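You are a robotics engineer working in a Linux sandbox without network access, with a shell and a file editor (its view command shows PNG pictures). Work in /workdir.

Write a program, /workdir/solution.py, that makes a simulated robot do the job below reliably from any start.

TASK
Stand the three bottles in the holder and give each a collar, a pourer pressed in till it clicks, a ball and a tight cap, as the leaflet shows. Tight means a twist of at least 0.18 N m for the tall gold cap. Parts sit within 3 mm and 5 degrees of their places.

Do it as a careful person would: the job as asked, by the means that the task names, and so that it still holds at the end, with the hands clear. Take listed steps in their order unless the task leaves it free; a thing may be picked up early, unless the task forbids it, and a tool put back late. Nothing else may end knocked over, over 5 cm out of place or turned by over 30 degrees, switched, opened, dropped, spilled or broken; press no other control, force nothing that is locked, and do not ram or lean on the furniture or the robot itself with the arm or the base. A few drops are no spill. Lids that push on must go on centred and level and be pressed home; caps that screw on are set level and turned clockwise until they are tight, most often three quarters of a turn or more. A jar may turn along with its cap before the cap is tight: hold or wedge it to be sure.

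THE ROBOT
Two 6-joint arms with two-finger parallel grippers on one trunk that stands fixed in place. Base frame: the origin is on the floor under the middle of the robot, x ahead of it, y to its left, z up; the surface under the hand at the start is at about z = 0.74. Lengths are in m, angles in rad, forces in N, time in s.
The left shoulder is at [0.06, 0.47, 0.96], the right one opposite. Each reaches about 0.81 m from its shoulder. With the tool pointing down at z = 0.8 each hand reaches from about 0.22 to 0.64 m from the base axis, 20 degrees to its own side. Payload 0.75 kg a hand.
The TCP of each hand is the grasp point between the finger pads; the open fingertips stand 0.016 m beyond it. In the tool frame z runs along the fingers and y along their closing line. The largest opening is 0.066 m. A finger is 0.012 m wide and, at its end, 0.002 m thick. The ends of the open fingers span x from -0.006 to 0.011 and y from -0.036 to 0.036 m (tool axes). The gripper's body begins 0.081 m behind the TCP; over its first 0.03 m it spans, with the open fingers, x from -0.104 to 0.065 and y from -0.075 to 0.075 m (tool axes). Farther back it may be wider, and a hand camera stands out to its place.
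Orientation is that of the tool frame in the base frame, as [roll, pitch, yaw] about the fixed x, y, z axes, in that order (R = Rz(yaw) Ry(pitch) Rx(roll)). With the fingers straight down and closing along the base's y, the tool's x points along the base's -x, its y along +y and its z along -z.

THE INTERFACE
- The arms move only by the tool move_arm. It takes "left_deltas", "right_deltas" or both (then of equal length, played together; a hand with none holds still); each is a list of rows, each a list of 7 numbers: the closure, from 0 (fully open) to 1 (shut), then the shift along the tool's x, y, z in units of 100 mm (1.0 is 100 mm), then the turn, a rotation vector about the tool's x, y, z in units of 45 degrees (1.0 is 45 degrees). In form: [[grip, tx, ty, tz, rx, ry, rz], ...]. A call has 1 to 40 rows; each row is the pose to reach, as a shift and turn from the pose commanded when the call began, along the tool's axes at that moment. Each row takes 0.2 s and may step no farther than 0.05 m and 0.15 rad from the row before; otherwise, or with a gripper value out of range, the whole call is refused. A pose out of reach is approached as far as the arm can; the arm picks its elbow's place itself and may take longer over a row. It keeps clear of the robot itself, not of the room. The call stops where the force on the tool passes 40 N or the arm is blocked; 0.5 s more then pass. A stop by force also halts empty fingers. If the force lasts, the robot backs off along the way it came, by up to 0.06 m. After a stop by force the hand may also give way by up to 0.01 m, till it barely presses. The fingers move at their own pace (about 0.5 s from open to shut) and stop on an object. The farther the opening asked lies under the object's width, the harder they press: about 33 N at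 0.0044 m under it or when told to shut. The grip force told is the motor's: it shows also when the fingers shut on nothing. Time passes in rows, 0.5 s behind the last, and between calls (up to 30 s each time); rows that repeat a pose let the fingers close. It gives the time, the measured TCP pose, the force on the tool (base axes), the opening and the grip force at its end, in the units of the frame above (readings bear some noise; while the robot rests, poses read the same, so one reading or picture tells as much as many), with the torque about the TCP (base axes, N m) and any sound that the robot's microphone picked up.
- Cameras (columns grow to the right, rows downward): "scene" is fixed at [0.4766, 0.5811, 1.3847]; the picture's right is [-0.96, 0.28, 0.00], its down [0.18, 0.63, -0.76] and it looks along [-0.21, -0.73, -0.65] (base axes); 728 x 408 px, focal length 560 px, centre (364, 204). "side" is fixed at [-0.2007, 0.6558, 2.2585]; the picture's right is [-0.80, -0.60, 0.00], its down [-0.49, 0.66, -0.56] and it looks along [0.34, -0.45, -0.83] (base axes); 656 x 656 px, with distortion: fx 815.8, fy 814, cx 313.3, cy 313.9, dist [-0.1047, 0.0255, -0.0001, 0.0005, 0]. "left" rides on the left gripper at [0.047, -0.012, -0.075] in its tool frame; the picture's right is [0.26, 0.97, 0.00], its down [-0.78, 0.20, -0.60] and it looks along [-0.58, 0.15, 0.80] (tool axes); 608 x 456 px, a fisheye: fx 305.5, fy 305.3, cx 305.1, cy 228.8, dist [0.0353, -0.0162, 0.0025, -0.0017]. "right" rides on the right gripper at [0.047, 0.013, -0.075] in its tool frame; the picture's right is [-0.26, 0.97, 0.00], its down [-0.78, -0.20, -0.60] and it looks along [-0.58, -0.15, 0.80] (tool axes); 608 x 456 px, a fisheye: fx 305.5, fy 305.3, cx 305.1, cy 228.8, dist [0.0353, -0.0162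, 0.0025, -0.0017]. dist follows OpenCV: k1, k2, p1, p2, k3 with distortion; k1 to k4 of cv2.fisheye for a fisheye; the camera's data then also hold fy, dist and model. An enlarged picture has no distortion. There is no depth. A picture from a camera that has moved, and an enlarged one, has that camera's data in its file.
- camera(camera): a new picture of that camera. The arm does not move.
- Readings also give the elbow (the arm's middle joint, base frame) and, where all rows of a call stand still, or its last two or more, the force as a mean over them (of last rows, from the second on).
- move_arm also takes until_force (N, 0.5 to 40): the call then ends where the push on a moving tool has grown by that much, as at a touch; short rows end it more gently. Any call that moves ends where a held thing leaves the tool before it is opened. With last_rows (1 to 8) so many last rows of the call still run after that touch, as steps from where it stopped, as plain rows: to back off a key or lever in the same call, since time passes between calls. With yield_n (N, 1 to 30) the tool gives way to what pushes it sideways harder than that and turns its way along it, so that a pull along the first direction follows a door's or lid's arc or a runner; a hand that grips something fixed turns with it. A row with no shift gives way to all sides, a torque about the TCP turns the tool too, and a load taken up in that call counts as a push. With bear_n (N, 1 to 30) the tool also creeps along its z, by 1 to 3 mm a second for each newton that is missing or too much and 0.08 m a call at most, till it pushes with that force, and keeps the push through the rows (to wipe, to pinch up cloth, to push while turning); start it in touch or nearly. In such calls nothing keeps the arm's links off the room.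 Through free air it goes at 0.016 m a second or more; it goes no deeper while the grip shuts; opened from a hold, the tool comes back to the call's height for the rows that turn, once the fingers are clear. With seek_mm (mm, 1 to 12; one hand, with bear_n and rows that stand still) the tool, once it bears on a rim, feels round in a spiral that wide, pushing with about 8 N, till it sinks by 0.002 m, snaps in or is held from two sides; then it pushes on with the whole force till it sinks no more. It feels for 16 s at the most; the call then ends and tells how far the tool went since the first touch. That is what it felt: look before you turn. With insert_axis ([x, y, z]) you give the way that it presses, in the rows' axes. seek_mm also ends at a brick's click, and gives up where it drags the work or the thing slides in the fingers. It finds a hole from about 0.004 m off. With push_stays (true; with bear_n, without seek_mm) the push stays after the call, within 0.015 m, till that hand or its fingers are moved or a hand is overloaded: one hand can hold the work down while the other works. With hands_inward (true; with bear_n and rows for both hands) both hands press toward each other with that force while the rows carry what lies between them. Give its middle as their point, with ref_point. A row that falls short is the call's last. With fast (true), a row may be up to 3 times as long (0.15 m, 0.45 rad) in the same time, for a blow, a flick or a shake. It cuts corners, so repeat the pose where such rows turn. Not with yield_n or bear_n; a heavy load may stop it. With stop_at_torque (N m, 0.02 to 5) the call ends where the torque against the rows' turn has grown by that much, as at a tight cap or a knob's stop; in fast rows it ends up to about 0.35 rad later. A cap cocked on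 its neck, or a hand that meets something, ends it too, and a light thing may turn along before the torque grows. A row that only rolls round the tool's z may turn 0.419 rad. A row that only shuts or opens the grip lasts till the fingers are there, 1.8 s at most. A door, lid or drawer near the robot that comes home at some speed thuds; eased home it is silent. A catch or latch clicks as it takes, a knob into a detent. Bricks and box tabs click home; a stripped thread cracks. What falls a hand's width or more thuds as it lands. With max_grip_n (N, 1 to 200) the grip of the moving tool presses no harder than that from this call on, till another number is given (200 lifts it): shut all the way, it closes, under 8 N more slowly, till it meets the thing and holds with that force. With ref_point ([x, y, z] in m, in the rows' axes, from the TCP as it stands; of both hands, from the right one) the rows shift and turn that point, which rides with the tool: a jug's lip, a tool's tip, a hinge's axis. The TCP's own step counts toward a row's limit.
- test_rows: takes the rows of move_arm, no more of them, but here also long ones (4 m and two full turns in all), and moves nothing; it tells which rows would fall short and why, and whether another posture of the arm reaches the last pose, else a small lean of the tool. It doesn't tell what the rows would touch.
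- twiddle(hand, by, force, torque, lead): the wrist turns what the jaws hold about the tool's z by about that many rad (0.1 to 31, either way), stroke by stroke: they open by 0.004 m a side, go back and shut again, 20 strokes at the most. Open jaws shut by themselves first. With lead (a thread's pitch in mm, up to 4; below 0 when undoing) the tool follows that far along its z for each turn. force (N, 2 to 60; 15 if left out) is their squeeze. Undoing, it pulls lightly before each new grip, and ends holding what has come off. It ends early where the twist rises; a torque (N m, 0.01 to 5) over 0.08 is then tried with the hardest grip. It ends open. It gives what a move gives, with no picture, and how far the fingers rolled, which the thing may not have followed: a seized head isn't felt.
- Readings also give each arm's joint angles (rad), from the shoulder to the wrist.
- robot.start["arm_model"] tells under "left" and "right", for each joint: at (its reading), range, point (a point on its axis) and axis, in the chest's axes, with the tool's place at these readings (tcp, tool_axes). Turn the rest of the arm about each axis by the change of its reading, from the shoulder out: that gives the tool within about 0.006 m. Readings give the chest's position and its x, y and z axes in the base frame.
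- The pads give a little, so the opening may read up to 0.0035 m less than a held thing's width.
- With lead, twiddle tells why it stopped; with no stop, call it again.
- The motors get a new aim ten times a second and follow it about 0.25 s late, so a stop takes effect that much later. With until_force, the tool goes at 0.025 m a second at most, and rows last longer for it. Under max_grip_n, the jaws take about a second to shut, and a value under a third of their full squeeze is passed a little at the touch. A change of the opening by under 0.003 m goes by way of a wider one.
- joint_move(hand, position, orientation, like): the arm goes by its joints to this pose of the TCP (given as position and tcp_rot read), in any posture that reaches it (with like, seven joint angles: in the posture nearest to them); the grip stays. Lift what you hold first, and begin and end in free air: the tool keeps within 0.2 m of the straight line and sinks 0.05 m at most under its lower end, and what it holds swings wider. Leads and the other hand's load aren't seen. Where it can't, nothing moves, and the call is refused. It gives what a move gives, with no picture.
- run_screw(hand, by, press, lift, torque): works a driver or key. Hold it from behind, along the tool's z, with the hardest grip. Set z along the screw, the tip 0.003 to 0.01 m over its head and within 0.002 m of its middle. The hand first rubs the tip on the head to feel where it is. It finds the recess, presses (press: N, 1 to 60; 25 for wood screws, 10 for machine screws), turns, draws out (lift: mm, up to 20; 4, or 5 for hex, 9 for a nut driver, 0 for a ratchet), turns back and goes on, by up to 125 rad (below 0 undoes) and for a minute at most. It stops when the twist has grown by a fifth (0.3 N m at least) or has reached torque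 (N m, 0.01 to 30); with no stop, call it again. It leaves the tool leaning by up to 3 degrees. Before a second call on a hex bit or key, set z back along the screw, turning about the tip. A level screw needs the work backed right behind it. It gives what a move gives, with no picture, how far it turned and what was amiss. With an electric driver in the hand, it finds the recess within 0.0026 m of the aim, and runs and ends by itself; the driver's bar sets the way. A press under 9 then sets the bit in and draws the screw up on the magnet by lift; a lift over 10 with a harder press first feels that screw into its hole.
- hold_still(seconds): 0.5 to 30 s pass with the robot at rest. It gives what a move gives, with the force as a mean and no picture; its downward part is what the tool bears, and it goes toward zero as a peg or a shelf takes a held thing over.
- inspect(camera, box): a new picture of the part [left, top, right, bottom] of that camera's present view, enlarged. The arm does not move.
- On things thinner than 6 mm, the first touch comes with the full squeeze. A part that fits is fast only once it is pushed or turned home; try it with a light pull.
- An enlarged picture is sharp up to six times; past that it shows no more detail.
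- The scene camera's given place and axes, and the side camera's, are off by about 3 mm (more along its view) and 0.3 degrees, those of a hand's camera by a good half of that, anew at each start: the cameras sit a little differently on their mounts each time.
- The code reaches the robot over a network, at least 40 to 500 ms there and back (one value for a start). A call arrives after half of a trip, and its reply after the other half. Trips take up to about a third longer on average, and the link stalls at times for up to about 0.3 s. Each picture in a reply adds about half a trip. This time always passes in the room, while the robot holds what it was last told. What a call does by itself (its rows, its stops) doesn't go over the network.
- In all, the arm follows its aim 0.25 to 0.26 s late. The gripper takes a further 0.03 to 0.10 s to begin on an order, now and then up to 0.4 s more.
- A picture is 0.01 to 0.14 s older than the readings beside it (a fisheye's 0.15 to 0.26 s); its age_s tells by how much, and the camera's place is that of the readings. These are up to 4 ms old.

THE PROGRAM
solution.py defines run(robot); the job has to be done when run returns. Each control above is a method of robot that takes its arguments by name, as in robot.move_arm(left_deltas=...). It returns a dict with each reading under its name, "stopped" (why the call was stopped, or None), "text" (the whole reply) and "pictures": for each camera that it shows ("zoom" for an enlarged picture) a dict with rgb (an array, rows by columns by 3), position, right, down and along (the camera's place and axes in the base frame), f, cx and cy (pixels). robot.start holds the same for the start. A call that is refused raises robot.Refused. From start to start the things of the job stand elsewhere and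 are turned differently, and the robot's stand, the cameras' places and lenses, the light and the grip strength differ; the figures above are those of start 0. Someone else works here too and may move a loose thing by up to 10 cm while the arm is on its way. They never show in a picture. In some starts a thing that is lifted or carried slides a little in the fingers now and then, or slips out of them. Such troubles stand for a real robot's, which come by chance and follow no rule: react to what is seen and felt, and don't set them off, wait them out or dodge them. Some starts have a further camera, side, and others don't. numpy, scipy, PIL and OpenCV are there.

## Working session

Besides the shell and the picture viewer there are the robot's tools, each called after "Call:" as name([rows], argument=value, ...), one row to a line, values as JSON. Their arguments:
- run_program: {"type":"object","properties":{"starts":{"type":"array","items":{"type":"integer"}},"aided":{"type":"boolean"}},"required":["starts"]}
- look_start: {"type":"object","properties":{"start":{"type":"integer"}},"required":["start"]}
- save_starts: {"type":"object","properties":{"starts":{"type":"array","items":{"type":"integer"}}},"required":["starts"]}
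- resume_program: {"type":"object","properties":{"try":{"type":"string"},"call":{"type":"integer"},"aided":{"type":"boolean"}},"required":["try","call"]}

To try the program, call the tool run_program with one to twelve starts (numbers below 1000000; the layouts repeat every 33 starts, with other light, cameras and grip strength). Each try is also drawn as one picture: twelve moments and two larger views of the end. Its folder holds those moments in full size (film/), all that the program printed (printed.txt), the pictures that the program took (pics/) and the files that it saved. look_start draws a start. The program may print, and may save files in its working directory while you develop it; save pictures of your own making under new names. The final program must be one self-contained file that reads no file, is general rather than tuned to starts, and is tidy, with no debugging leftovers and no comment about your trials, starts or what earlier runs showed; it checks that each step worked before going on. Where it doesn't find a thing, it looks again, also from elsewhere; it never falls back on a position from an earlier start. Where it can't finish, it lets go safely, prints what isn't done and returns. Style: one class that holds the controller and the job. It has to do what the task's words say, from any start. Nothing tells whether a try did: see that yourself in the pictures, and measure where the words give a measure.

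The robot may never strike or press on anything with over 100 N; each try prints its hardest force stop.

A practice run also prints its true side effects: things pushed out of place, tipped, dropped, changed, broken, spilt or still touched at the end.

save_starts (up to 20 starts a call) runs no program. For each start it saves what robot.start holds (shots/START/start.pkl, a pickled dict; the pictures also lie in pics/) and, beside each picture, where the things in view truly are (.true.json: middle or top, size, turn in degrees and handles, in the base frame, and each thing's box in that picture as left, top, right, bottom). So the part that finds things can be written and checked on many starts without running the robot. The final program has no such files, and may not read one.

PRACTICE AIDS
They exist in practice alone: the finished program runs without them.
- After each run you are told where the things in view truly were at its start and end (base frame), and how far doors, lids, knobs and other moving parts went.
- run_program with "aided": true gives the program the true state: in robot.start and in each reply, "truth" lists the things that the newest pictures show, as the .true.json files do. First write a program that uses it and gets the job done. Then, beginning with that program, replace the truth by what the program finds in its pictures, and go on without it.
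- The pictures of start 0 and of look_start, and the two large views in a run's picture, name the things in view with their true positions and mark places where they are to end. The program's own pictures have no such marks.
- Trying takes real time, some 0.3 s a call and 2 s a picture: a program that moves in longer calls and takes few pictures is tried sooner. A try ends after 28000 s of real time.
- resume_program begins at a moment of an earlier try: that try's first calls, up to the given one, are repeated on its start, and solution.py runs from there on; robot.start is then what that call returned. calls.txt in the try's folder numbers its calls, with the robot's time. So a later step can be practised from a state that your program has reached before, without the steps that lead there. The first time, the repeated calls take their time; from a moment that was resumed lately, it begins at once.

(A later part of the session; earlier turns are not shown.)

```bash
cd /workdir && ls && wc -l src/*.py dev/*.py && cat src/a_head.py
```

```text
dev
pics
runs
shots
solution.py
src
start0
tmp
  354 src/a_head.py
  102 src/b_see.py
  158 src/c_job.py
  274 src/d_move.py
  364 src/e_work.py
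    4 src/z_run.py
   94 dev/base0.py
   14 dev/ed.py
   51 dev/exp1.py
   17 dev/exp2.py
    5 dev/exp3.py
   65 dev/tail.py
   31 dev/tools.py
  108 dev/vis0.py
 1641 total
"""Stands three bottles in their holder and fits each with a collar, a pourer, a ball and a cap.

Everything is found with the hand cameras, by fitting the known outlines of the parts to the edges in the
pictures. The same sightings calibrate the arms. Lengths are in m, except in the profiles (mm).
"""
from functools import lru_cache
from itertools import permutations, product
from types import SimpleNamespace as Record

import cv2
import numpy as np
from scipy.spatial.transform import Rotation

TABLE = 0.74
UP = np.array([0.0, 0.0, 1.0])
EYE = np.eye(3)
MAP_CELL = 0.003
MAP = np.stack(np.broadcast_arrays(np.arange(0.05, 0.95, MAP_CELL), np.arange(-0.85, 0.7, MAP_CELL)[:, None], TABLE), -1)

# The arms: link lengths, joint limits and the stiffness of the joints (N m/rad).
SIDE = {'left': -1, 'right': 1}
SHOULDER = {hand: np.array([0.06, -0.47 * side, 0.96]) for hand, side in SIDE.items()}
PARKING = {hand: np.array([0.27, -0.55 * side, 1.07]) for hand, side in SIDE.items()}
UPPER_ARM, FOREARM, WRIST, CRANK = 0.305853, 0.3, 0.1998, 0.195953
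JOINT_LOW = np.array([-1.6, -1.3, CRANK + 0.36, -2.2, 0.3, -3.03])
JOINT_HIGH = np.array([1.6, 1.18, 2.75, 2.2, 2.12, 3.03])
STIFFNESS = np.array([43.0, 265.0, 227.0, 10.4, 37.1, 10.4])
OPENING = 0.066
STAND_FRONT, STAND_TOP = 0.183, 0.845
LEANS = np.radians([0, 8, 16, 24, 32, 40, -10, -20])
AZIMUTHS = np.radians(np.arange(0, 360, 10))
# How large an arm's errors may be: joint offsets, sag, shift and turn of the camera, shift of the shoulder.
ERROR_SIZES = np.repeat([0.02, 0.05, 0.015, 0.0002, 0.003, 0.005], 3)
PINCH = np.array([0.004, 0.0, 0.012])
# Poses from which the hands survey the table: x, y, z, azimuth, lean.
LOOKOUTS = {'right': ((0.36, -0.48, 1.03, 0, -0.35), (0.36, -0.15, 1.03, 0, -0.35),
                      (0.52, -0.2, 1.02, -2.0, -0.45), (0.5, -0.45, 1.02, 1.6, -0.3)),
            'left': ((0.36, 0.33, 1.03, 0, -0.35), (0.36, 0.08, 1.03, 0, -0.35),
                     (0.4, 0.08, 1.0, 1.2, -0.3), (0.48, 0.25, 1.02, -1.6, -0.3))}

# Sections of the round parts, counter-clockwise: radius, height, edge (1 sharp, 0 rounded, -1 not visible).
PROFILES = {
    'ring': (((30, 0, 1), (37, 0, 1), (37, 24, 1), (32.9, 24, 1), (30, 16, 0)),),
    'bottle': (((0, 0, 0), (29.5, 0, 1), (29.5, 108, 0), (21, 118.5, 0), (13.5, 120.8, 1), (0, 120.8, 0)),
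               ((9.5, 120.8, -1), (13.5, 120.8, -1), (13.5, 150, 1), (9.5, 150, 1))),
    'collar': (((15.5, 0, -1), (20, 0, 1), (20, 9, 0), (18, 13, 1), (14, 13, 1), (14, 1.5, 0)),),
    'pourer': (((0, 0, 0), (7.65, 0, 1), (9.15, 2.5, 0), (9.15, 12, -1), (13, 12, 1), (13, 14.5, 1),
                (11, 14.5, -1), (11, 27, 1), (8.95, 27, 1), (7.15, 23, 0), (7.15, 14.5, -1), (0, 14.5, 0)),),
    'cap': (((0, 0, 0), (17.5, 0, 1), (17.5, 36.5, 0), (16.5, 38.5, 1), (0, 38.5, 0)),),
}
RADIUS = {'ring': 0.037, 'bottle': 0.0295, 'collar': 0.02, 'pourer': 0.013, 'ball': 0.0064, 'cap': 0.0175}
HEIGHT = {'ring': 0.024, 'bottle': 0.15, 'collar': 0.013, 'pourer': 0.027, 'ball': 0.013, 'cap': 0.0385}
GRIP_WIDTH = {'bottle': 0.027, 'collar': 0.04, 'pourer': 0.022, 'ball': 0.013, 'cap': 0.035}
GRIP_HEIGHT = {'ring': 0.02, 'bottle': 0.132, 'collar': 0.0085, 'pourer': 0.024, 'ball': 0.0085, 'cap': 0.022}
GRIP_FORCE = {'bottle': 200, 'collar': 12, 'pourer': 12, 'ball': 9, 'cap': 15}
PLATE, RING_PITCH, BOTTLE_WEIGHT = 0.006, 0.092, 2.0

# The assembly: the heights over a ring's floor at which each part first touches, is let go and comes to sit.
ORDER = ('bottle', 'collar', 'pourer', 'ball', 'cap')
ENTRY = {'bottle': 0.024, 'collar': 0.15, 'pourer': 0.15, 'ball': 0.165, 'cap': 0.165}
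RELEASE = {'bottle': 0.0, 'collar': 0.12, 'pourer': 0.138, 'ball': 0.163, 'cap': 0.1405}
SEAT = {'bottle': 0.0, 'collar': 0.12, 'pourer': 0.1385, 'ball': 0.1535, 'cap': 0.133}
# The thread: its lead per rad and its length in rad. The twist as read holds the wrist's friction besides 0.18 N m.
THREAD_LEAD, THREAD_LENGTH, FIRM_TWIST = 0.003 / (2 * np.pi), 6 * np.pi, 0.32

# Recognition: height and radii of the rims seen from above, least share of colour, least share of matched outline.
RIMS = {'ring': (0.024, (0.033, 0.037)), 'bottle': (0.108, (0.0295,)), 'collar': (0.012, (0.014, 0.0195)),
        'pourer': (0.027, (0.0085, 0.0115)), 'ball': (0.0065, ()), 'cap': (0.0375, (0.017,))}
COLOUR_SHARE = {'ring': 0.4, 'bottle': 0.35, 'collar': 0.12, 'pourer': 0.4, 'ball': 0.5, 'cap': 0.5}
GOOD_FIT = {'ring': 0.3, 'bottle': 0.3, 'collar': 0.3, 'pourer': 0.3, 'ball': 0.2, 'cap': 0.3}

# A step that did not work; the job looks again and repeats it.
Setback = RuntimeError


def spin(axis, angle):
    """Rotation matrices about a coordinate axis, for an angle or an array of angles."""
    cos, sin, j, k = np.cos(angle), np.sin(angle), (axis + 1) % 3, (axis + 2) % 3
    rot = np.zeros(np.shape(angle) + (3, 3))
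    rot[..., axis, axis] = 1
    rot[..., j, j], rot[..., j, k], rot[..., k, j], rot[..., k, k] = cos, -sin, sin, cos
    return rot


def rotation(vector):
    return Rotation.from_rotvec(vector).as_matrix()


def rotvec(matrix):
    return Rotation.from_matrix(matrix).as_rotvec()


def length(vectors):
    return np.linalg.norm(vectors, axis=-1)


def unit(vectors):
    return vectors / (length(vectors)[..., None] + 1e-12)


def swing(source, target):
    """The smallest rotation that takes one unit vector to another."""
    normal = np.cross(source, target) + [1e-9, 0, 0]
    return rotation(normal / length(normal) * np.arctan2(length(normal), source @ target))


def attitude(azimuth, lean):
    """Tool axes with the fingers leaning from straight down towards an azimuth."""
    return spin(2, azimuth) @ spin(1, np.pi - np.asarray(lean))


def azimuth_of(tool):
    return np.arctan2(-tool[0, 1], tool[1, 1])


def heading(vector):
    return np.arctan2(vector[1], vector[0])


def apart(first, second):
    """Distance between points as seen from above."""
    return length((first - second)[..., :2])


def wrapped(angle):
    return (angle + np.pi) % (2 * np.pi) - np.pi


def forward(hand, joints):
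    """TCP position, tool axes and elbow position for joint angles."""
    side, q = SIDE[hand], np.moveaxis(joints, -1, 0)
    waist = spin(2, side * q[0])
    fore = waist @ spin(1, q[1] + q[2])
    tool = fore @ spin(2, side * q[3]) @ spin(1, q[4]) @ spin(2, side * q[5])
    elbow = SHOULDER[hand] + UPPER_ARM * (waist @ spin(1, q[1] + CRANK))[..., 2]
    return elbow + FOREARM * fore[..., 2] + WRIST * tool[..., 2], tool, elbow


def inverse(hand, tcp, tool):
    """Joint angles for tool poses; a pose that is too far away gives a stretched arm."""
    side = SIDE[hand]
    x, y, z = np.moveaxis(tcp - WRIST * tool[..., 2] - SHOULDER[hand], -1, 0)
    cos = (x * x + y * y + z * z - UPPER_ARM ** 2 - FOREARM ** 2) / (2 * UPPER_ARM * FOREARM)
    bend, waist = np.arccos(np.clip(cos, -1, 1)), np.arctan2(y, x)
    upper = np.arctan2(np.hypot(x, y), z) - np.arctan2(FOREARM * np.sin(bend), UPPER_ARM + FOREARM * np.cos(bend))
    rest = np.swapaxes(spin(2, waist) @ spin(1, upper + bend), -1, -2) @ tool
    return np.stack([side * waist, upper - CRANK, bend + CRANK, side * np.arctan2(rest[..., 1, 2], rest[..., 0, 2]),
                     np.arccos(np.clip(rest[..., 2, 2], -1, 1)),
                     side * np.arctan2(rest[..., 2, 1], -rest[..., 2, 0])], -1)


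def misreading(errors, joints):
    """How far the joints truly stand from their readings: six offsets and three terms of sag."""
    q = np.moveaxis(joints, -1, 0)
    hand = np.sin(q[1] + q[2]) * np.cos(q[4]) + np.cos(q[1] + q[2]) * np.cos(q[3]) * np.sin(q[4])
    fore = 0.24 * np.sin(q[1] + q[2]) + 0.05 * hand
    upper, none = 0.43 * np.sin(q[1] + CRANK) + fore, 0 * hand
    return errors[:6] + np.stack([none, errors[6] * upper, errors[7] * fore, none, errors[8] * 0.4 * hand, none], -1)


def leads(joints):
    """How far a command must lead each joint against sag and friction, to make it fall (row 0) or rise (row 1)."""
    out = np.sin(joints[1] + CRANK)
    return np.array([[-0.8, -26.6 - 26.3 * out, -11, -1, -2, -1], [1.4, -0.6 - 9 * out, -1.6, 1, 1.5, 1]]) / 1e3


def give(hand, joints):
    """How far a command must lead each joint for every newton with which the hand is to press down."""
    heights = forward(hand, joints + 1e-6 * np.eye(7, 6))[0][:, 2]
    return (heights[6] - heights[:6]) * 1e6 / STIFFNESS


def mounted(hand, errors, tcp, tool):
    """Position and axes (as rows) of a hand's camera; errors[9:15] tell how it sits on its mount."""
    side = SIDE[hand]
    place = np.array([0.047, 0.0125 * side, -0.0745]) + errors[9:12]
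    axes = np.array([[-0.2558 * side, 0.96673, 0], [-0.77565, -0.20524 * side, -0.59686],
                     [-0.577, -0.15268 * side, 0.80234]]) @ rotation(errors[12:15]).T
    return tcp + tool @ place, axes @ np.swapaxes(tool, -1, -2)


def project(view, points):
    """Pixel coordinates of points in a fisheye picture or an enlarged one."""
    x, y, z = np.moveaxis((points - view.eye) @ view.axes.T, -1, 0)
    if view.fisheye is None:
        scale = 1 / np.maximum(z, 1e-4)
    else:
        radius = np.hypot(x, y) + 1e-12
        angle = np.minimum(np.arctan2(radius, z), 1.5)
        scale = angle * np.polyval([*view.fisheye[::-1], 1], angle ** 2) / radius
    return np.stack([x * scale, y * scale], -1) * view.focal + view.centre


def lookup(image, pixels):
    """Nearest pixel values, with the border repeated outward."""
    return image[np.clip(pixels[..., 1], 0, image.shape[0] - 1).astype(int),
                 np.clip(pixels[..., 0], 0, image.shape[1] - 1).astype(int)]


def finger_points(width, depths):
    """Corners and side middles of both fingers' sections at distances behind their tips (tool frame)."""
    return np.array([(x, side * (width / 2 + y), 0.016 - d) for side in (-1, 1) for d in depths
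                     for x in (-0.0008 - 0.346 * d, 0.004, 0.0089 + 0.208 * d)
                     for y in (0.095 * d, 0.0016 + 0.425 * d)]).reshape(2, -1, 3)


def gripper_points(width):
    """Points on the fingers and on those faces of the gripper, its rails and cameras that may meet something."""
    blocks = [(np.linspace(-0.03, 0.065, 5), np.linspace(-0.03, 0.03, 3), [-0.072]),
              (np.linspace(-0.025, 0.025, 3), [-0.08, -0.055, 0.055, 0.08], [-0.078]),
              (np.linspace(-0.11, -0.055, 3), np.linspace(-0.025, 0.025, 3), [-0.085]),
              ([-0.02, 0.02], [-0.1, 0.1], [-0.11]),
              ([-0.12, 0.065], [-0.025, 0.025], [-0.11]),
              ([-0.04, 0.04], [-0.025, 0.025], [-0.14, -0.17, -0.2, -0.23])]
    fingers = finger_points(width, (0, 0.008, 0.016, 0.03, 0.045, 0.06, 0.075)).reshape(-1, 3)
    return np.concatenate([fingers] + [list(product(*block)) for block in blocks])


def finger_edges(width):
    """Points and tangents of the finger edges that the hand's camera sees against the background."""
    y = 0.4914 * width
    lines = np.array([[(-0.0008, y, 0.016), (0.0089, y, 0.016)], [(-0.0008, y, 0.016), (-0.0112, y + 0.00286, -0.014)],
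                      [(0.0089, y + 0.0019, 0.016), (0.012, y + 0.0083, 0.001)]])
    first, last = np.concatenate([lines, lines * [1, -1, 1]]).swapaxes(0, 1)
    points = np.concatenate([first + share * (last - first) for share in np.linspace(0.1, 0.9, 24)])
    return points, np.tile(unit(last - first), (24, 1))


@lru_cache(None)
def section(profile):
    """The inside of a profile as a picture with five pixels to the mm, and the height of its first row."""
    corners = np.array(profile, float)[:, :2]
    low = corners[:, 1].min() - 1
    solid = np.zeros((int((corners[:, 1].max() - low + 1) * 5), int(corners[:, 0].max() * 5 + 6)), np.uint8)
    cv2.fillPoly(solid, [np.round((corners - [0, low]) * 5).astype(np.int32)], 1)
    return cv2.erode(solid, np.ones((3, 3), np.uint8)), low


def hidden(profile, points, eye):
    """Which points a solid of revolution hides from the eye."""
    solid, low = section(profile)
    steps = np.linspace(0.1, 1, 50) ** 2 * np.hypot(2 * solid.shape[1], solid.shape[0]) / 5
    rays = points[:, None] * 1e3 + unit(eye - points)[:, None] * steps[:, None]
    cells = np.stack([np.hypot(rays[..., 0], rays[..., 1]), rays[..., 2] - low], -1) * 5 + 0.5
    return lookup(solid, cells).any(1)


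def contours(profile, eye, count=96):
    """Points and tangents of the visible rims and flanks of a solid of revolution."""
    corners = np.array(profile, float)[:, :2] / 1e3
    sides = np.roll(corners, -1, 0) - corners
    normals = unit(sides[:, ::-1] * [1, -1])
    away, bearing = np.hypot(*eye[:2]) + 1e-9, np.arctan2(eye[1], eye[0])
    angles = (np.arange(count) + 0.5) * 2 * np.pi / count
    spacing = 2 * np.pi * corners[:, 0].max() / count
    points, tangents = [], []
    for i, (radius, z) in enumerate(corners):
        if radius > 0 and profile[i][2] >= 0:
            below, above = (n[0] * (away * np.cos(angles) - radius) + n[1] * (eye[2] - z) > 0
                            for n in normals[[i - 1, i]])
            turns = spin(2, bearing + angles[below | above if profile[i][2] else below ^ above])
            points.append(turns @ [radius, 0, z])
            tangents.append(turns[..., 1])
        cos = (radius - normals[i, 1] * (eye[2] - z) / normals[i, 0]) / away if normals[i, 0] > 0.05 else 2
        steps = int(length(sides[i]) / spacing * away / length(eye))
        if abs(cos) < 1 and steps:
            along = np.insert(sides[i], 1, 0)
            flank = [radius, 0, z] + np.outer((np.arange(steps) + 0.5) / steps, along)
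            for turn in spin(2, bearing + np.arccos(cos) * np.array([-1, 1])):
                points.append(flank @ turn.T)
                tangents.append(np.tile(turn @ unit(along), (steps, 1)))
    points, tangents = np.concatenate(points), np.concatenate(tangents)
    seen = ~hidden(profile, points, eye)
    return points[seen], tangents[seen]


def outline(kind, eye):
    """Points and tangents of the edges that a part shows to an eye, all in the frame of the part's foot."""
    if kind == 'fingers':
        return finger_edges(OPENING)
    if kind == 'ball':
        turns = swing(UP, unit(eye - RADIUS[kind] * UP)) @ spin(2, np.arange(48) * np.pi / 24)
        return RADIUS[kind] * (turns[..., 0] + UP), turns[..., 1]
    return tuple(map(np.concatenate, zip(*(contours(profile, eye) for profile in PROFILES[kind]))))


def edge_peaks(view, pixels, normals, reach):
    """Offsets and strengths (0 to 1) of the picture's edges along lines through the given pixels."""
    steps = np.arange(-reach - 1, reach + 1.01, 0.5)
    lines = pixels[:, None] + steps[:, None] * normals[:, None] - 0.5
    across = (normals[:, ::-1] * [-1, 1])[:, None]
    colours = np.mean([cv2.remap(view.image, (lines + shift * across).astype(np.float32), None, cv2.INTER_CUBIC,
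                                 borderMode=cv2.BORDER_REPLICATE) for shift in (-1.3, 0, 1.3)], 0)
    slope = length(colours[:, 2:] - colours[:, :-2])
    before, here, after = slope[:, :-2], slope[:, 1:-1], slope[:, 2:]
    peak = (here > before) & (here >= after)
    offsets = steps[2:-2] + peak * 0.25 * (before - after) / np.minimum(before - 2 * here + after, -1e-6)
    skew = lookup(view.slant, lines[:, 2:-2] + 0.5) - np.arctan2(normals[:, 1], normals[:, 0])[:, None]
    return offsets, peak * here ** 2 / (here ** 2 + 9) * np.cos(skew) ** 10


def fit(view, kind, foot, axes=EYE, shift=(0.02, 0.02, 0.02), tilt=0.1, widths=(8, 4, 2, 1.2)):
    """Pulls a part's outline onto the picture's edges; shift and tilt tell how unsure the first guess is."""
    prior = np.diag(np.r_[shift, tilt, tilt, tilt] ** -2.0)
    moved = np.zeros(6)
    for width in widths:
        points, tangents = outline(kind, (view.eye - foot) @ axes)
        arms = points @ axes.T
        pixels = project(view, foot + arms)
        flow = np.stack([project(view, foot + arms + 1e-5 * step) - pixels for step in EYE], 1) * 1e5
        normals = unit(np.einsum('ni,nij->nj', tangents @ axes.T, flow))[:, ::-1] * [1, -1]
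        slopes = np.einsum('nij,nj->ni', flow, normals)
        pivot = axes[:, 2] * GRIP_HEIGHT.get(kind, 0)
        slopes = np.hstack([slopes, np.cross(arms - pivot, slopes)])
        offsets, strengths = edge_peaks(view, pixels, normals, 2.5 * width)
        visible = lookup(view.free, pixels) > 0
        step = np.zeros(6)
        for spread in width * np.linspace(1, 0.55, 8):
            votes = strengths * np.exp(-0.5 * ((offsets - (slopes @ step)[:, None]) / spread) ** 2)
            weights, targets = votes.max(1) * visible, offsets[np.arange(len(votes)), votes.argmax(1)]
            weighted = slopes.T * weights / (1 + spread ** 2)
            step = np.linalg.solve(weighted @ slopes + prior, weighted @ targets - prior @ moved)
        turn = rotation(step[3:])
        foot, axes, moved = foot + step[:3] + pivot - turn @ pivot, turn @ axes, moved + step
    return Record(kind=kind, foot=foot, axis=axes[:, 2], score=weights.sum() / max(visible.sum(), 1),
                  share=visible.mean(), doubt=np.linalg.inv(weighted @ slopes + prior),
                  pixels=pixels + normals * (slopes @ step)[:, None], weights=weights)


def grain(image):
    """Edge directions as complex numbers with doubled angle, of length 1 at strong edges."""
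    across, down = cv2.Sobel(image, -1, 1, 0) / 8, cv2.Sobel(image, -1, 0, 1) / 8
    return ((across + 1j * down) ** 2).sum(2) / ((across ** 2 + down ** 2).sum(2) + 16)


def slide(view, kind, foot, axes, reach):
    """Moves a part across the line of sight, by up to reach, to where its outline matches the picture best."""
    middle = foot + axes[:, 2] * 0.8 * HEIGHT[kind]
    plane = swing(UP, unit(middle - view.eye))[:, :2].T
    flow = (project(view, middle + 1e-3 * plane) - project(view, middle)) * 1e3
    shrink = max(1, int(length(flow).mean() * 0.0006))
    steps = int(reach * length(flow).mean() / shrink) + 1
    field = grain(cv2.resize(view.image, None, fx=1 / shrink, fy=1 / shrink, interpolation=cv2.INTER_AREA))
    rows, columns = field.shape
    field = np.pad(field * cv2.resize(view.free, (columns, rows)), 2 * steps)
    points, tangents = outline(kind, (view.eye - foot) @ axes)
    pixels = project(view, foot + points @ axes.T)
    courses = unit(project(view, foot + (points + 1e-4 * tangents) @ axes.T) - pixels) @ [1, -1j]
    score = np.zeros((2 * steps + 1, 2 * steps + 1))
    for (x, y), course in zip(np.floor(pixels / shrink).astype(int) + steps, courses):
        if 0 <= x < columns + 2 * steps and 0 <= y < rows + 2 * steps:
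            score -= (field[y:y + 2 * steps + 1, x:x + 2 * steps + 1] * course ** 2).real
    best = np.array(np.unravel_index(score.argmax(), score.shape)[::-1])
    return foot + np.linalg.solve(flow.T, (best - steps) * shrink) @ plane
```

```bash
cd /workdir && cat src/b_see.py src/c_job.py
```

```text
def cover(view, points, image, value, margin=0):
    """Paints the area that the convex hull of some points takes up in a view."""
    hull = cv2.convexHull(np.round(project(view, points) - 0.5).astype(np.int32))
    cv2.fillConvexPoly(image, hull, value)
    if margin:
        cv2.polylines(image, [hull], True, value, 2 * margin)
    return image


def shell(part):
    """Points all round the surface of a part."""
    if part.kind == 'ball':
        corners = [RADIUS['ball'] * np.array([np.sin(a), 0, 1 - np.cos(a)]) for a in np.linspace(0.2, 2.94, 6)]
    else:
        corners = [(r / 1e3, 0, z / 1e3) for profile in PROFILES[part.kind] for r, z, _ in profile if r]
    points = np.einsum('nij,mj->nmi', spin(2, np.arange(16) * np.pi / 8), corners).reshape(-1, 3)
    return part.foot + points @ swing(UP, part.axis).T


def colours_of(image):
    """For the mat and for each kind of part, which pixels could be showing it."""
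    hue, purity, light = np.moveaxis(cv2.cvtColor(image / 255, cv2.COLOR_RGB2HSV), -1, 0)
    green = (hue > 80) & (hue < 178) & (purity > 0.13) & (light > 0.14)
    pale = (purity < 0.25) & (light > 0.28)
    return {'mat': green, 'ball': green, 'ring': pale, 'pourer': pale,
            'bottle': ((hue > 330) | (hue < 15)) & (purity > 0.4),
            'collar': (hue > 195) & (hue < 275) & (purity > 0.15),
            'cap': (hue > 25) & (hue < 80) & (purity > 0.45) | (image[..., :2].min(2) > 235)}


def judge(view, part):
    """Adds to a fitted part how much of it has its colour, and how much of its surroundings is mat."""
    area, wider = (cover(view, shell(part), np.zeros_like(view.free), 1, margin) & view.free for margin in (0, 6))
    part.colour = view.colours[part.kind][area > 0].sum() / max(area.sum(), 1)
    part.on_mat = view.colours['mat'][wider > area].sum() / max((wider > area).sum(), 1)
    return part


def candidates(view, kind, reach=0.45, cell=0.0015):
    """Places on the table where the picture shows the rims of a standing part, or a ball's spot of colour."""
    level = TABLE + (PLATE if kind == 'ring' else 0)
    ticks = np.arange(-reach, reach, cell)
    grid = np.stack(np.broadcast_arrays(view.eye[0] + ticks, view.eye[1] + ticks[:, None], level), -1)
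    height, radii = RIMS[kind]
    pixels = (project(view, grid + height * UP) - 0.5).astype(np.float32)
    plan = cv2.remap(view.image, pixels, None, cv2.INTER_LINEAR)
    free = cv2.remap(view.free, pixels, None, cv2.INTER_NEAREST)
    if kind == 'ball':
        green = (plan[..., 1] - plan[..., 0]) / (plan[..., 1] + 40)
        around = np.zeros((17, 17), np.uint8)
        cv2.circle(around, (8, 8), 8, 1)
        score = 6 * (cv2.GaussianBlur(green, (0, 0), 2) - cv2.dilate(cv2.GaussianBlur(green, (0, 0), 1), around)) * free
    else:
        ticks = np.arange(-28, 29) * cell
        offset = ticks + 1j * ticks[:, None]
        ring = sum(np.exp(-0.5 * ((abs(offset) - radius) / 0.001) ** 2) for radius in radii)
        ring = ring / ring.sum() * np.exp(2j * np.angle(offset))
        field = grain(plan) * free
        score = cv2.filter2D(field.real, -1, ring.real) + cv2.filter2D(field.imag, -1, ring.imag)
        tint = cv2.remap(view.colours[kind].astype(np.float32), pixels, None, cv2.INTER_LINEAR)
        score *= cv2.blur(tint, (int(1.8 * RADIUS[kind] / cell) | 1,) * 2) > 0.6 * COLOUR_SHARE[kind]
    peaks = (score >= cv2.dilate(score, np.ones((21, 21), np.uint8))) & (score > 0.25)
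    return grid[peaks][np.argsort(-score[peaks])[:7]]


def detect(view, kinds, tilt=0.01):
    """All standing parts of these kinds that a view shows well."""
    found = []
    for kind in kinds:
        for foot in candidates(view, kind):
            doubt = 0.002 + tilt * length(foot - view.eye)
            part = judge(view, fit(view, kind, foot, shift=(0.02, 0.02, doubt), tilt=tilt, widths=(3, 1.8, 1.1)))
            if (part.score > GOOD_FIT[kind] and part.share > 0.75 and part.colour > COLOUR_SHARE[kind]
                    and (part.on_mat > 0.25 or kind in ('ring', 'ball'))):
                found.append(part)
    found.sort(key=lambda part: -RADIUS[part.kind] * part.score)
    kept, taken = [], np.zeros_like(view.free)
    for part in found:
        if not lookup(taken, project(view, middle_of(part))):
            kept.append(part)
            cover(view, shell(part), taken, int(part.kind != 'ring'))
    return kept


def thing(kind, foot, axis=UP):
    """A part, a ring or a free spot on the mat; tried lists the grips that have failed there."""
    return Record(kind=kind, foot=foot, axis=axis, state='loose', stack=[], tried=[])


def middle_of(part):
    """The point on a part's axis at which it is held."""
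    return part.foot + part.axis * GRIP_HEIGHT[part.kind]


def sighting(view, part, level, mark=None):
    """A fitted part as a measurement in the camera's frame; sightings with one mark are of the same place."""
    ray = middle_of(part) - view.eye
    spread = 2 * part.doubt[:3, :3] + (0.0002 ** 2 + 0.0015 ** 2 * ray @ ray) * EYE + 0.008 ** 2 * np.outer(ray, ray)
    return Record(hand=view.hand, joints=view.joints, point=view.axes @ ray, spread=spread, kind=part.kind,
                  level=level + GRIP_HEIGHT[part.kind], mark=mark, score=part.score, seen=part)


class Job:
    """The controller of both arms and the assembly job."""

    def __init__(self, robot):
        self.robot, self.reply = robot, robot.start
        self.arms = {hand: Record(errors=np.zeros(18), mount=np.zeros(18), home=self.joints(hand), command=None,
                                  width=OPENING, drag=np.zeros((2, 6)), load=None) for hand in SIDE}
        self.sightings, self.things, self.heard = [], [], ''
        self.hand = self.last_seen = None
        self.relief = np.zeros(MAP.shape[:2])
        for hand, arm in self.arms.items():
            view = self.view_of(hand, robot.start['pictures'][hand])
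            view.free[:] = 1
            fingers = fit(view, 'fingers', np.zeros(3), shift=[0.003] * 3, tilt=1e-6)
            if fingers.score > 0.5:
                arm.errors[9:12] = arm.mount[9:12] = -fingers.foot

    def known(self, *kinds):
        """The rings, or the parts on the table, of these kinds."""
        return [one for one in self.things if one.kind in kinds and one.state == 'loose']

    def obstacles(self, *ignored):
        return [one for one in self.things
                if one.state not in ('held', 'lost') and not any(one is other for other in ignored)]

    # Seeing

    def true_pose(self, hand, joints, errors=None):
        errors = self.arms[hand].errors if errors is None else errors
        tcp, tool, _ = forward(hand, joints + misreading(errors, joints))
        return tcp + errors[15:], tool

    def lens(self, hand):
        """A hand's camera in the tool's frame, with the mask of what the fingers leave free."""
        picture = self.robot.start['pictures'][hand]
        view = Record(hand=hand, focal=np.array([picture['f'], picture['fy']]), fisheye=picture['dist'],
                      centre=np.array([picture['cx'], picture['cy']]))
        lit = cv2.blur(picture['rgb'].max(2), (5, 5)) > 5
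        view.free = cv2.erode(lit.astype(np.uint8), np.ones((9, 9)), borderValue=0)
        view.eye, view.axes = mounted(hand, self.arms[hand].errors, np.zeros(3), EYE)
        for depths, margin in (((0, 0.02, 0.04), 2), ((0.04, 0.06, 0.08), 12)):
            for finger in finger_points(self.reply[hand + '_gripper_width'], depths):
                cover(view, finger, view.free, 0, margin)
        return view

    def view_of(self, hand, picture):
        """A hand's picture, prepared for fitting in the tool's frame."""
        view = self.lens(hand)
        view.joints, view.image = self.joints(hand), cv2.GaussianBlur(picture['rgb'].astype(np.float32), (0, 0), 0.7)
        view.colours, view.slant = colours_of(view.image), np.angle(grain(view.image)) / 2
        return view

    def look(self, hand):
        """Takes a picture; a part in the hand is measured anew in it and then masked out."""
        view, load = self.view_of(hand, self.robot.camera(camera=hand)['pictures'][hand]), self.arms[hand].load
        if load:
            start = slide(view, load.kind, load.foot, swing(UP, load.axis), 0.006)
            seen = max((fit(view, load.kind, foot, swing(UP, load.axis), (0.003, 0.001, 0.003), 0.05, widths)
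                        for foot in (load.foot, start) for widths in ((8, 4, 2, 1.2), (3, 2, 1.2))),
                       key=lambda part: part.score)
            self.trace('held', view, seen)
            if seen.score > GOOD_FIT[load.kind]:
                load.foot, load.axis = seen.foot, seen.axis
            cover(view, shell(load), view.free, 0, 3)
        return self.located(view)

    def spot(self, view, part, reach=0.012):
        """Measures a standing part at about its expected place; None if the view does not show it there."""
        start = slide(view, part.kind, part.foot, EYE, reach)
        seen = max((fit(view, part.kind, foot, EYE, (0.005, 0.005, 0.003), 0.01, (4, 2, 1.2))
                    for foot in (part.foot, start)), key=lambda seen: seen.score * seen.share)
        self.trace('spot', view, judge(view, seen), part)
        if seen.score > GOOD_FIT[part.kind] and seen.share > 0.4 and seen.colour > 0.5 * COLOUR_SHARE[part.kind]:
            return seen
        return None

    def trace(self, *args):
        pass

    def located(self, view):
        """Gives a view the camera's place that follows from the present calibration."""
        view.tcp, view.tool = self.true_pose(view.hand, view.joints)
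        view.eye, view.axes = mounted(view.hand, self.arms[view.hand].errors, view.tcp, view.tool)
        return view

    def foot_of(self, sight, doubt=0.0003):
        """Where a sighted part stands, given that its height is known to within doubt."""
        eye, axes = mounted(sight.hand, self.arms[sight.hand].errors, *self.true_pose(sight.hand, sight.joints))
        point = eye + sight.point @ axes
        point += sight.spread[2] * (sight.level - point[2]) / (sight.spread[2, 2] + doubt ** 2)
        return point - GRIP_HEIGHT[sight.kind] * UP

    def calibrate(self):
        """Finds the errors of both arms that make all sightings agree with each other and with the table."""
        hands, joints, points, spreads, levels, marks = (
            np.array([getattr(sight, name) for sight in self.sightings if sight.kind != 'ball'])
            for name in ('hand', 'joints', 'point', 'spread', 'level', 'mark'))
        whiten = np.linalg.inv(np.linalg.cholesky(spreads))
        marks = np.unique(marks, return_inverse=True)[1]
        members = (marks == np.arange(marks.max() + 1)[:, None]).astype(float)

        def misfit(unknowns, trust):
            places, strays = -np.outer(levels, UP), []
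            for (hand, arm), scaled in zip(self.arms.items(), unknowns.reshape(2, -1)):
                errors, own = arm.mount + scaled * ERROR_SIZES, hands == hand
                eyes, axes = mounted(hand, errors, *self.true_pose(hand, joints[own], errors))
                places[own] += eyes + np.einsum('nij,ni->nj', axes, points[own])
                strays.append((self.true_pose(hand, arm.home, errors)[0] - forward(hand, arm.home)[0]) / 0.004)
            weights = np.einsum('n,nki,nkj->nij', trust ** 2, whiten, whiten)[:, :2]
            means = np.linalg.solve(np.tensordot(members, weights[..., :2], 1),
                                    np.tensordot(members, weights @ places[..., None], 1))
            places[:, :2] -= means[marks, :, 0]
            return np.concatenate([(whiten @ places[..., None])[..., 0] * trust[:, None], strays])

        unknowns = np.concatenate([(arm.errors - arm.mount) / ERROR_SIZES for arm in self.arms.values()])
        trust, steps = np.ones(len(hands)), np.eye(len(unknowns))
        for _ in range(5):
            sizes = length(misfit(unknowns, trust)[:len(trust)]) / trust
            trust = 1 / np.hypot(1, sizes / max(2.0, 1.5 * np.median(sizes)))
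            left = misfit(unknowns, trust).ravel()
            slopes = np.array([misfit(unknowns + 1e-4 * step, trust).ravel() - left for step in steps]) * 1e4
            unknowns = unknowns - np.linalg.solve(slopes @ slopes.T + steps, slopes @ left + unknowns)
        for arm, scaled in zip(self.arms.values(), unknowns.reshape(2, -1)):
            arm.errors = arm.mount + scaled * ERROR_SIZES
        return sizes

    def match(self, batches, gate, slip):
        """Groups the sightings of several views by place; each view may be off as a whole by up to slip."""
        groups = []
        for batch in sorted(batches, key=len, reverse=True):
            feet = [self.foot_of(sight) for sight in batch]
            gaps = np.array([np.zeros(3)] + [group.foot - foot for sight, foot in zip(batch, feet) for group in groups
                                             if group.kind == sight.kind and length(group.foot - foot) < slip])
            shift = max(gaps, key=lambda gap: (length(gaps[1:] - gap) < gate).sum())
            for sight, foot in zip(batch, feet):
                group = next((group for group in groups if group.kind == sight.kind
                              and length(group.foot - foot - shift) < gate), None)
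                if group is None:
                    group = Record(kind=sight.kind, foot=foot + shift, axis=UP, mark=len(groups), sights=[])
                    groups.append(group)
                group.sights.append(sight)
                sight.mark = group.mark
        self.sightings = sum(batches, [])
        self.sizes = self.calibrate()
        return groups

    def interpret(self, views):
        """Calibrates the arms on the parts that several views have in common, and lists those parts."""
        for tilt, rounds in ((0.05, ((0, 0), (0.02, 0.06), (0.015, 0.04))), (0.005, ((0.012, 0.02), (0.012, 0)))):
            batches = [[sighting(view, part, TABLE + PLATE * (part.kind == 'ring'))
                        for part in detect(self.located(view), RIMS, tilt)] for view in views]
            for gate, slip in rounds:
                groups = self.match(batches, gate, slip)
        for group in groups:
            group.foot = np.median([self.foot_of(sight) for sight in group.sights], 0)
        return groups
```

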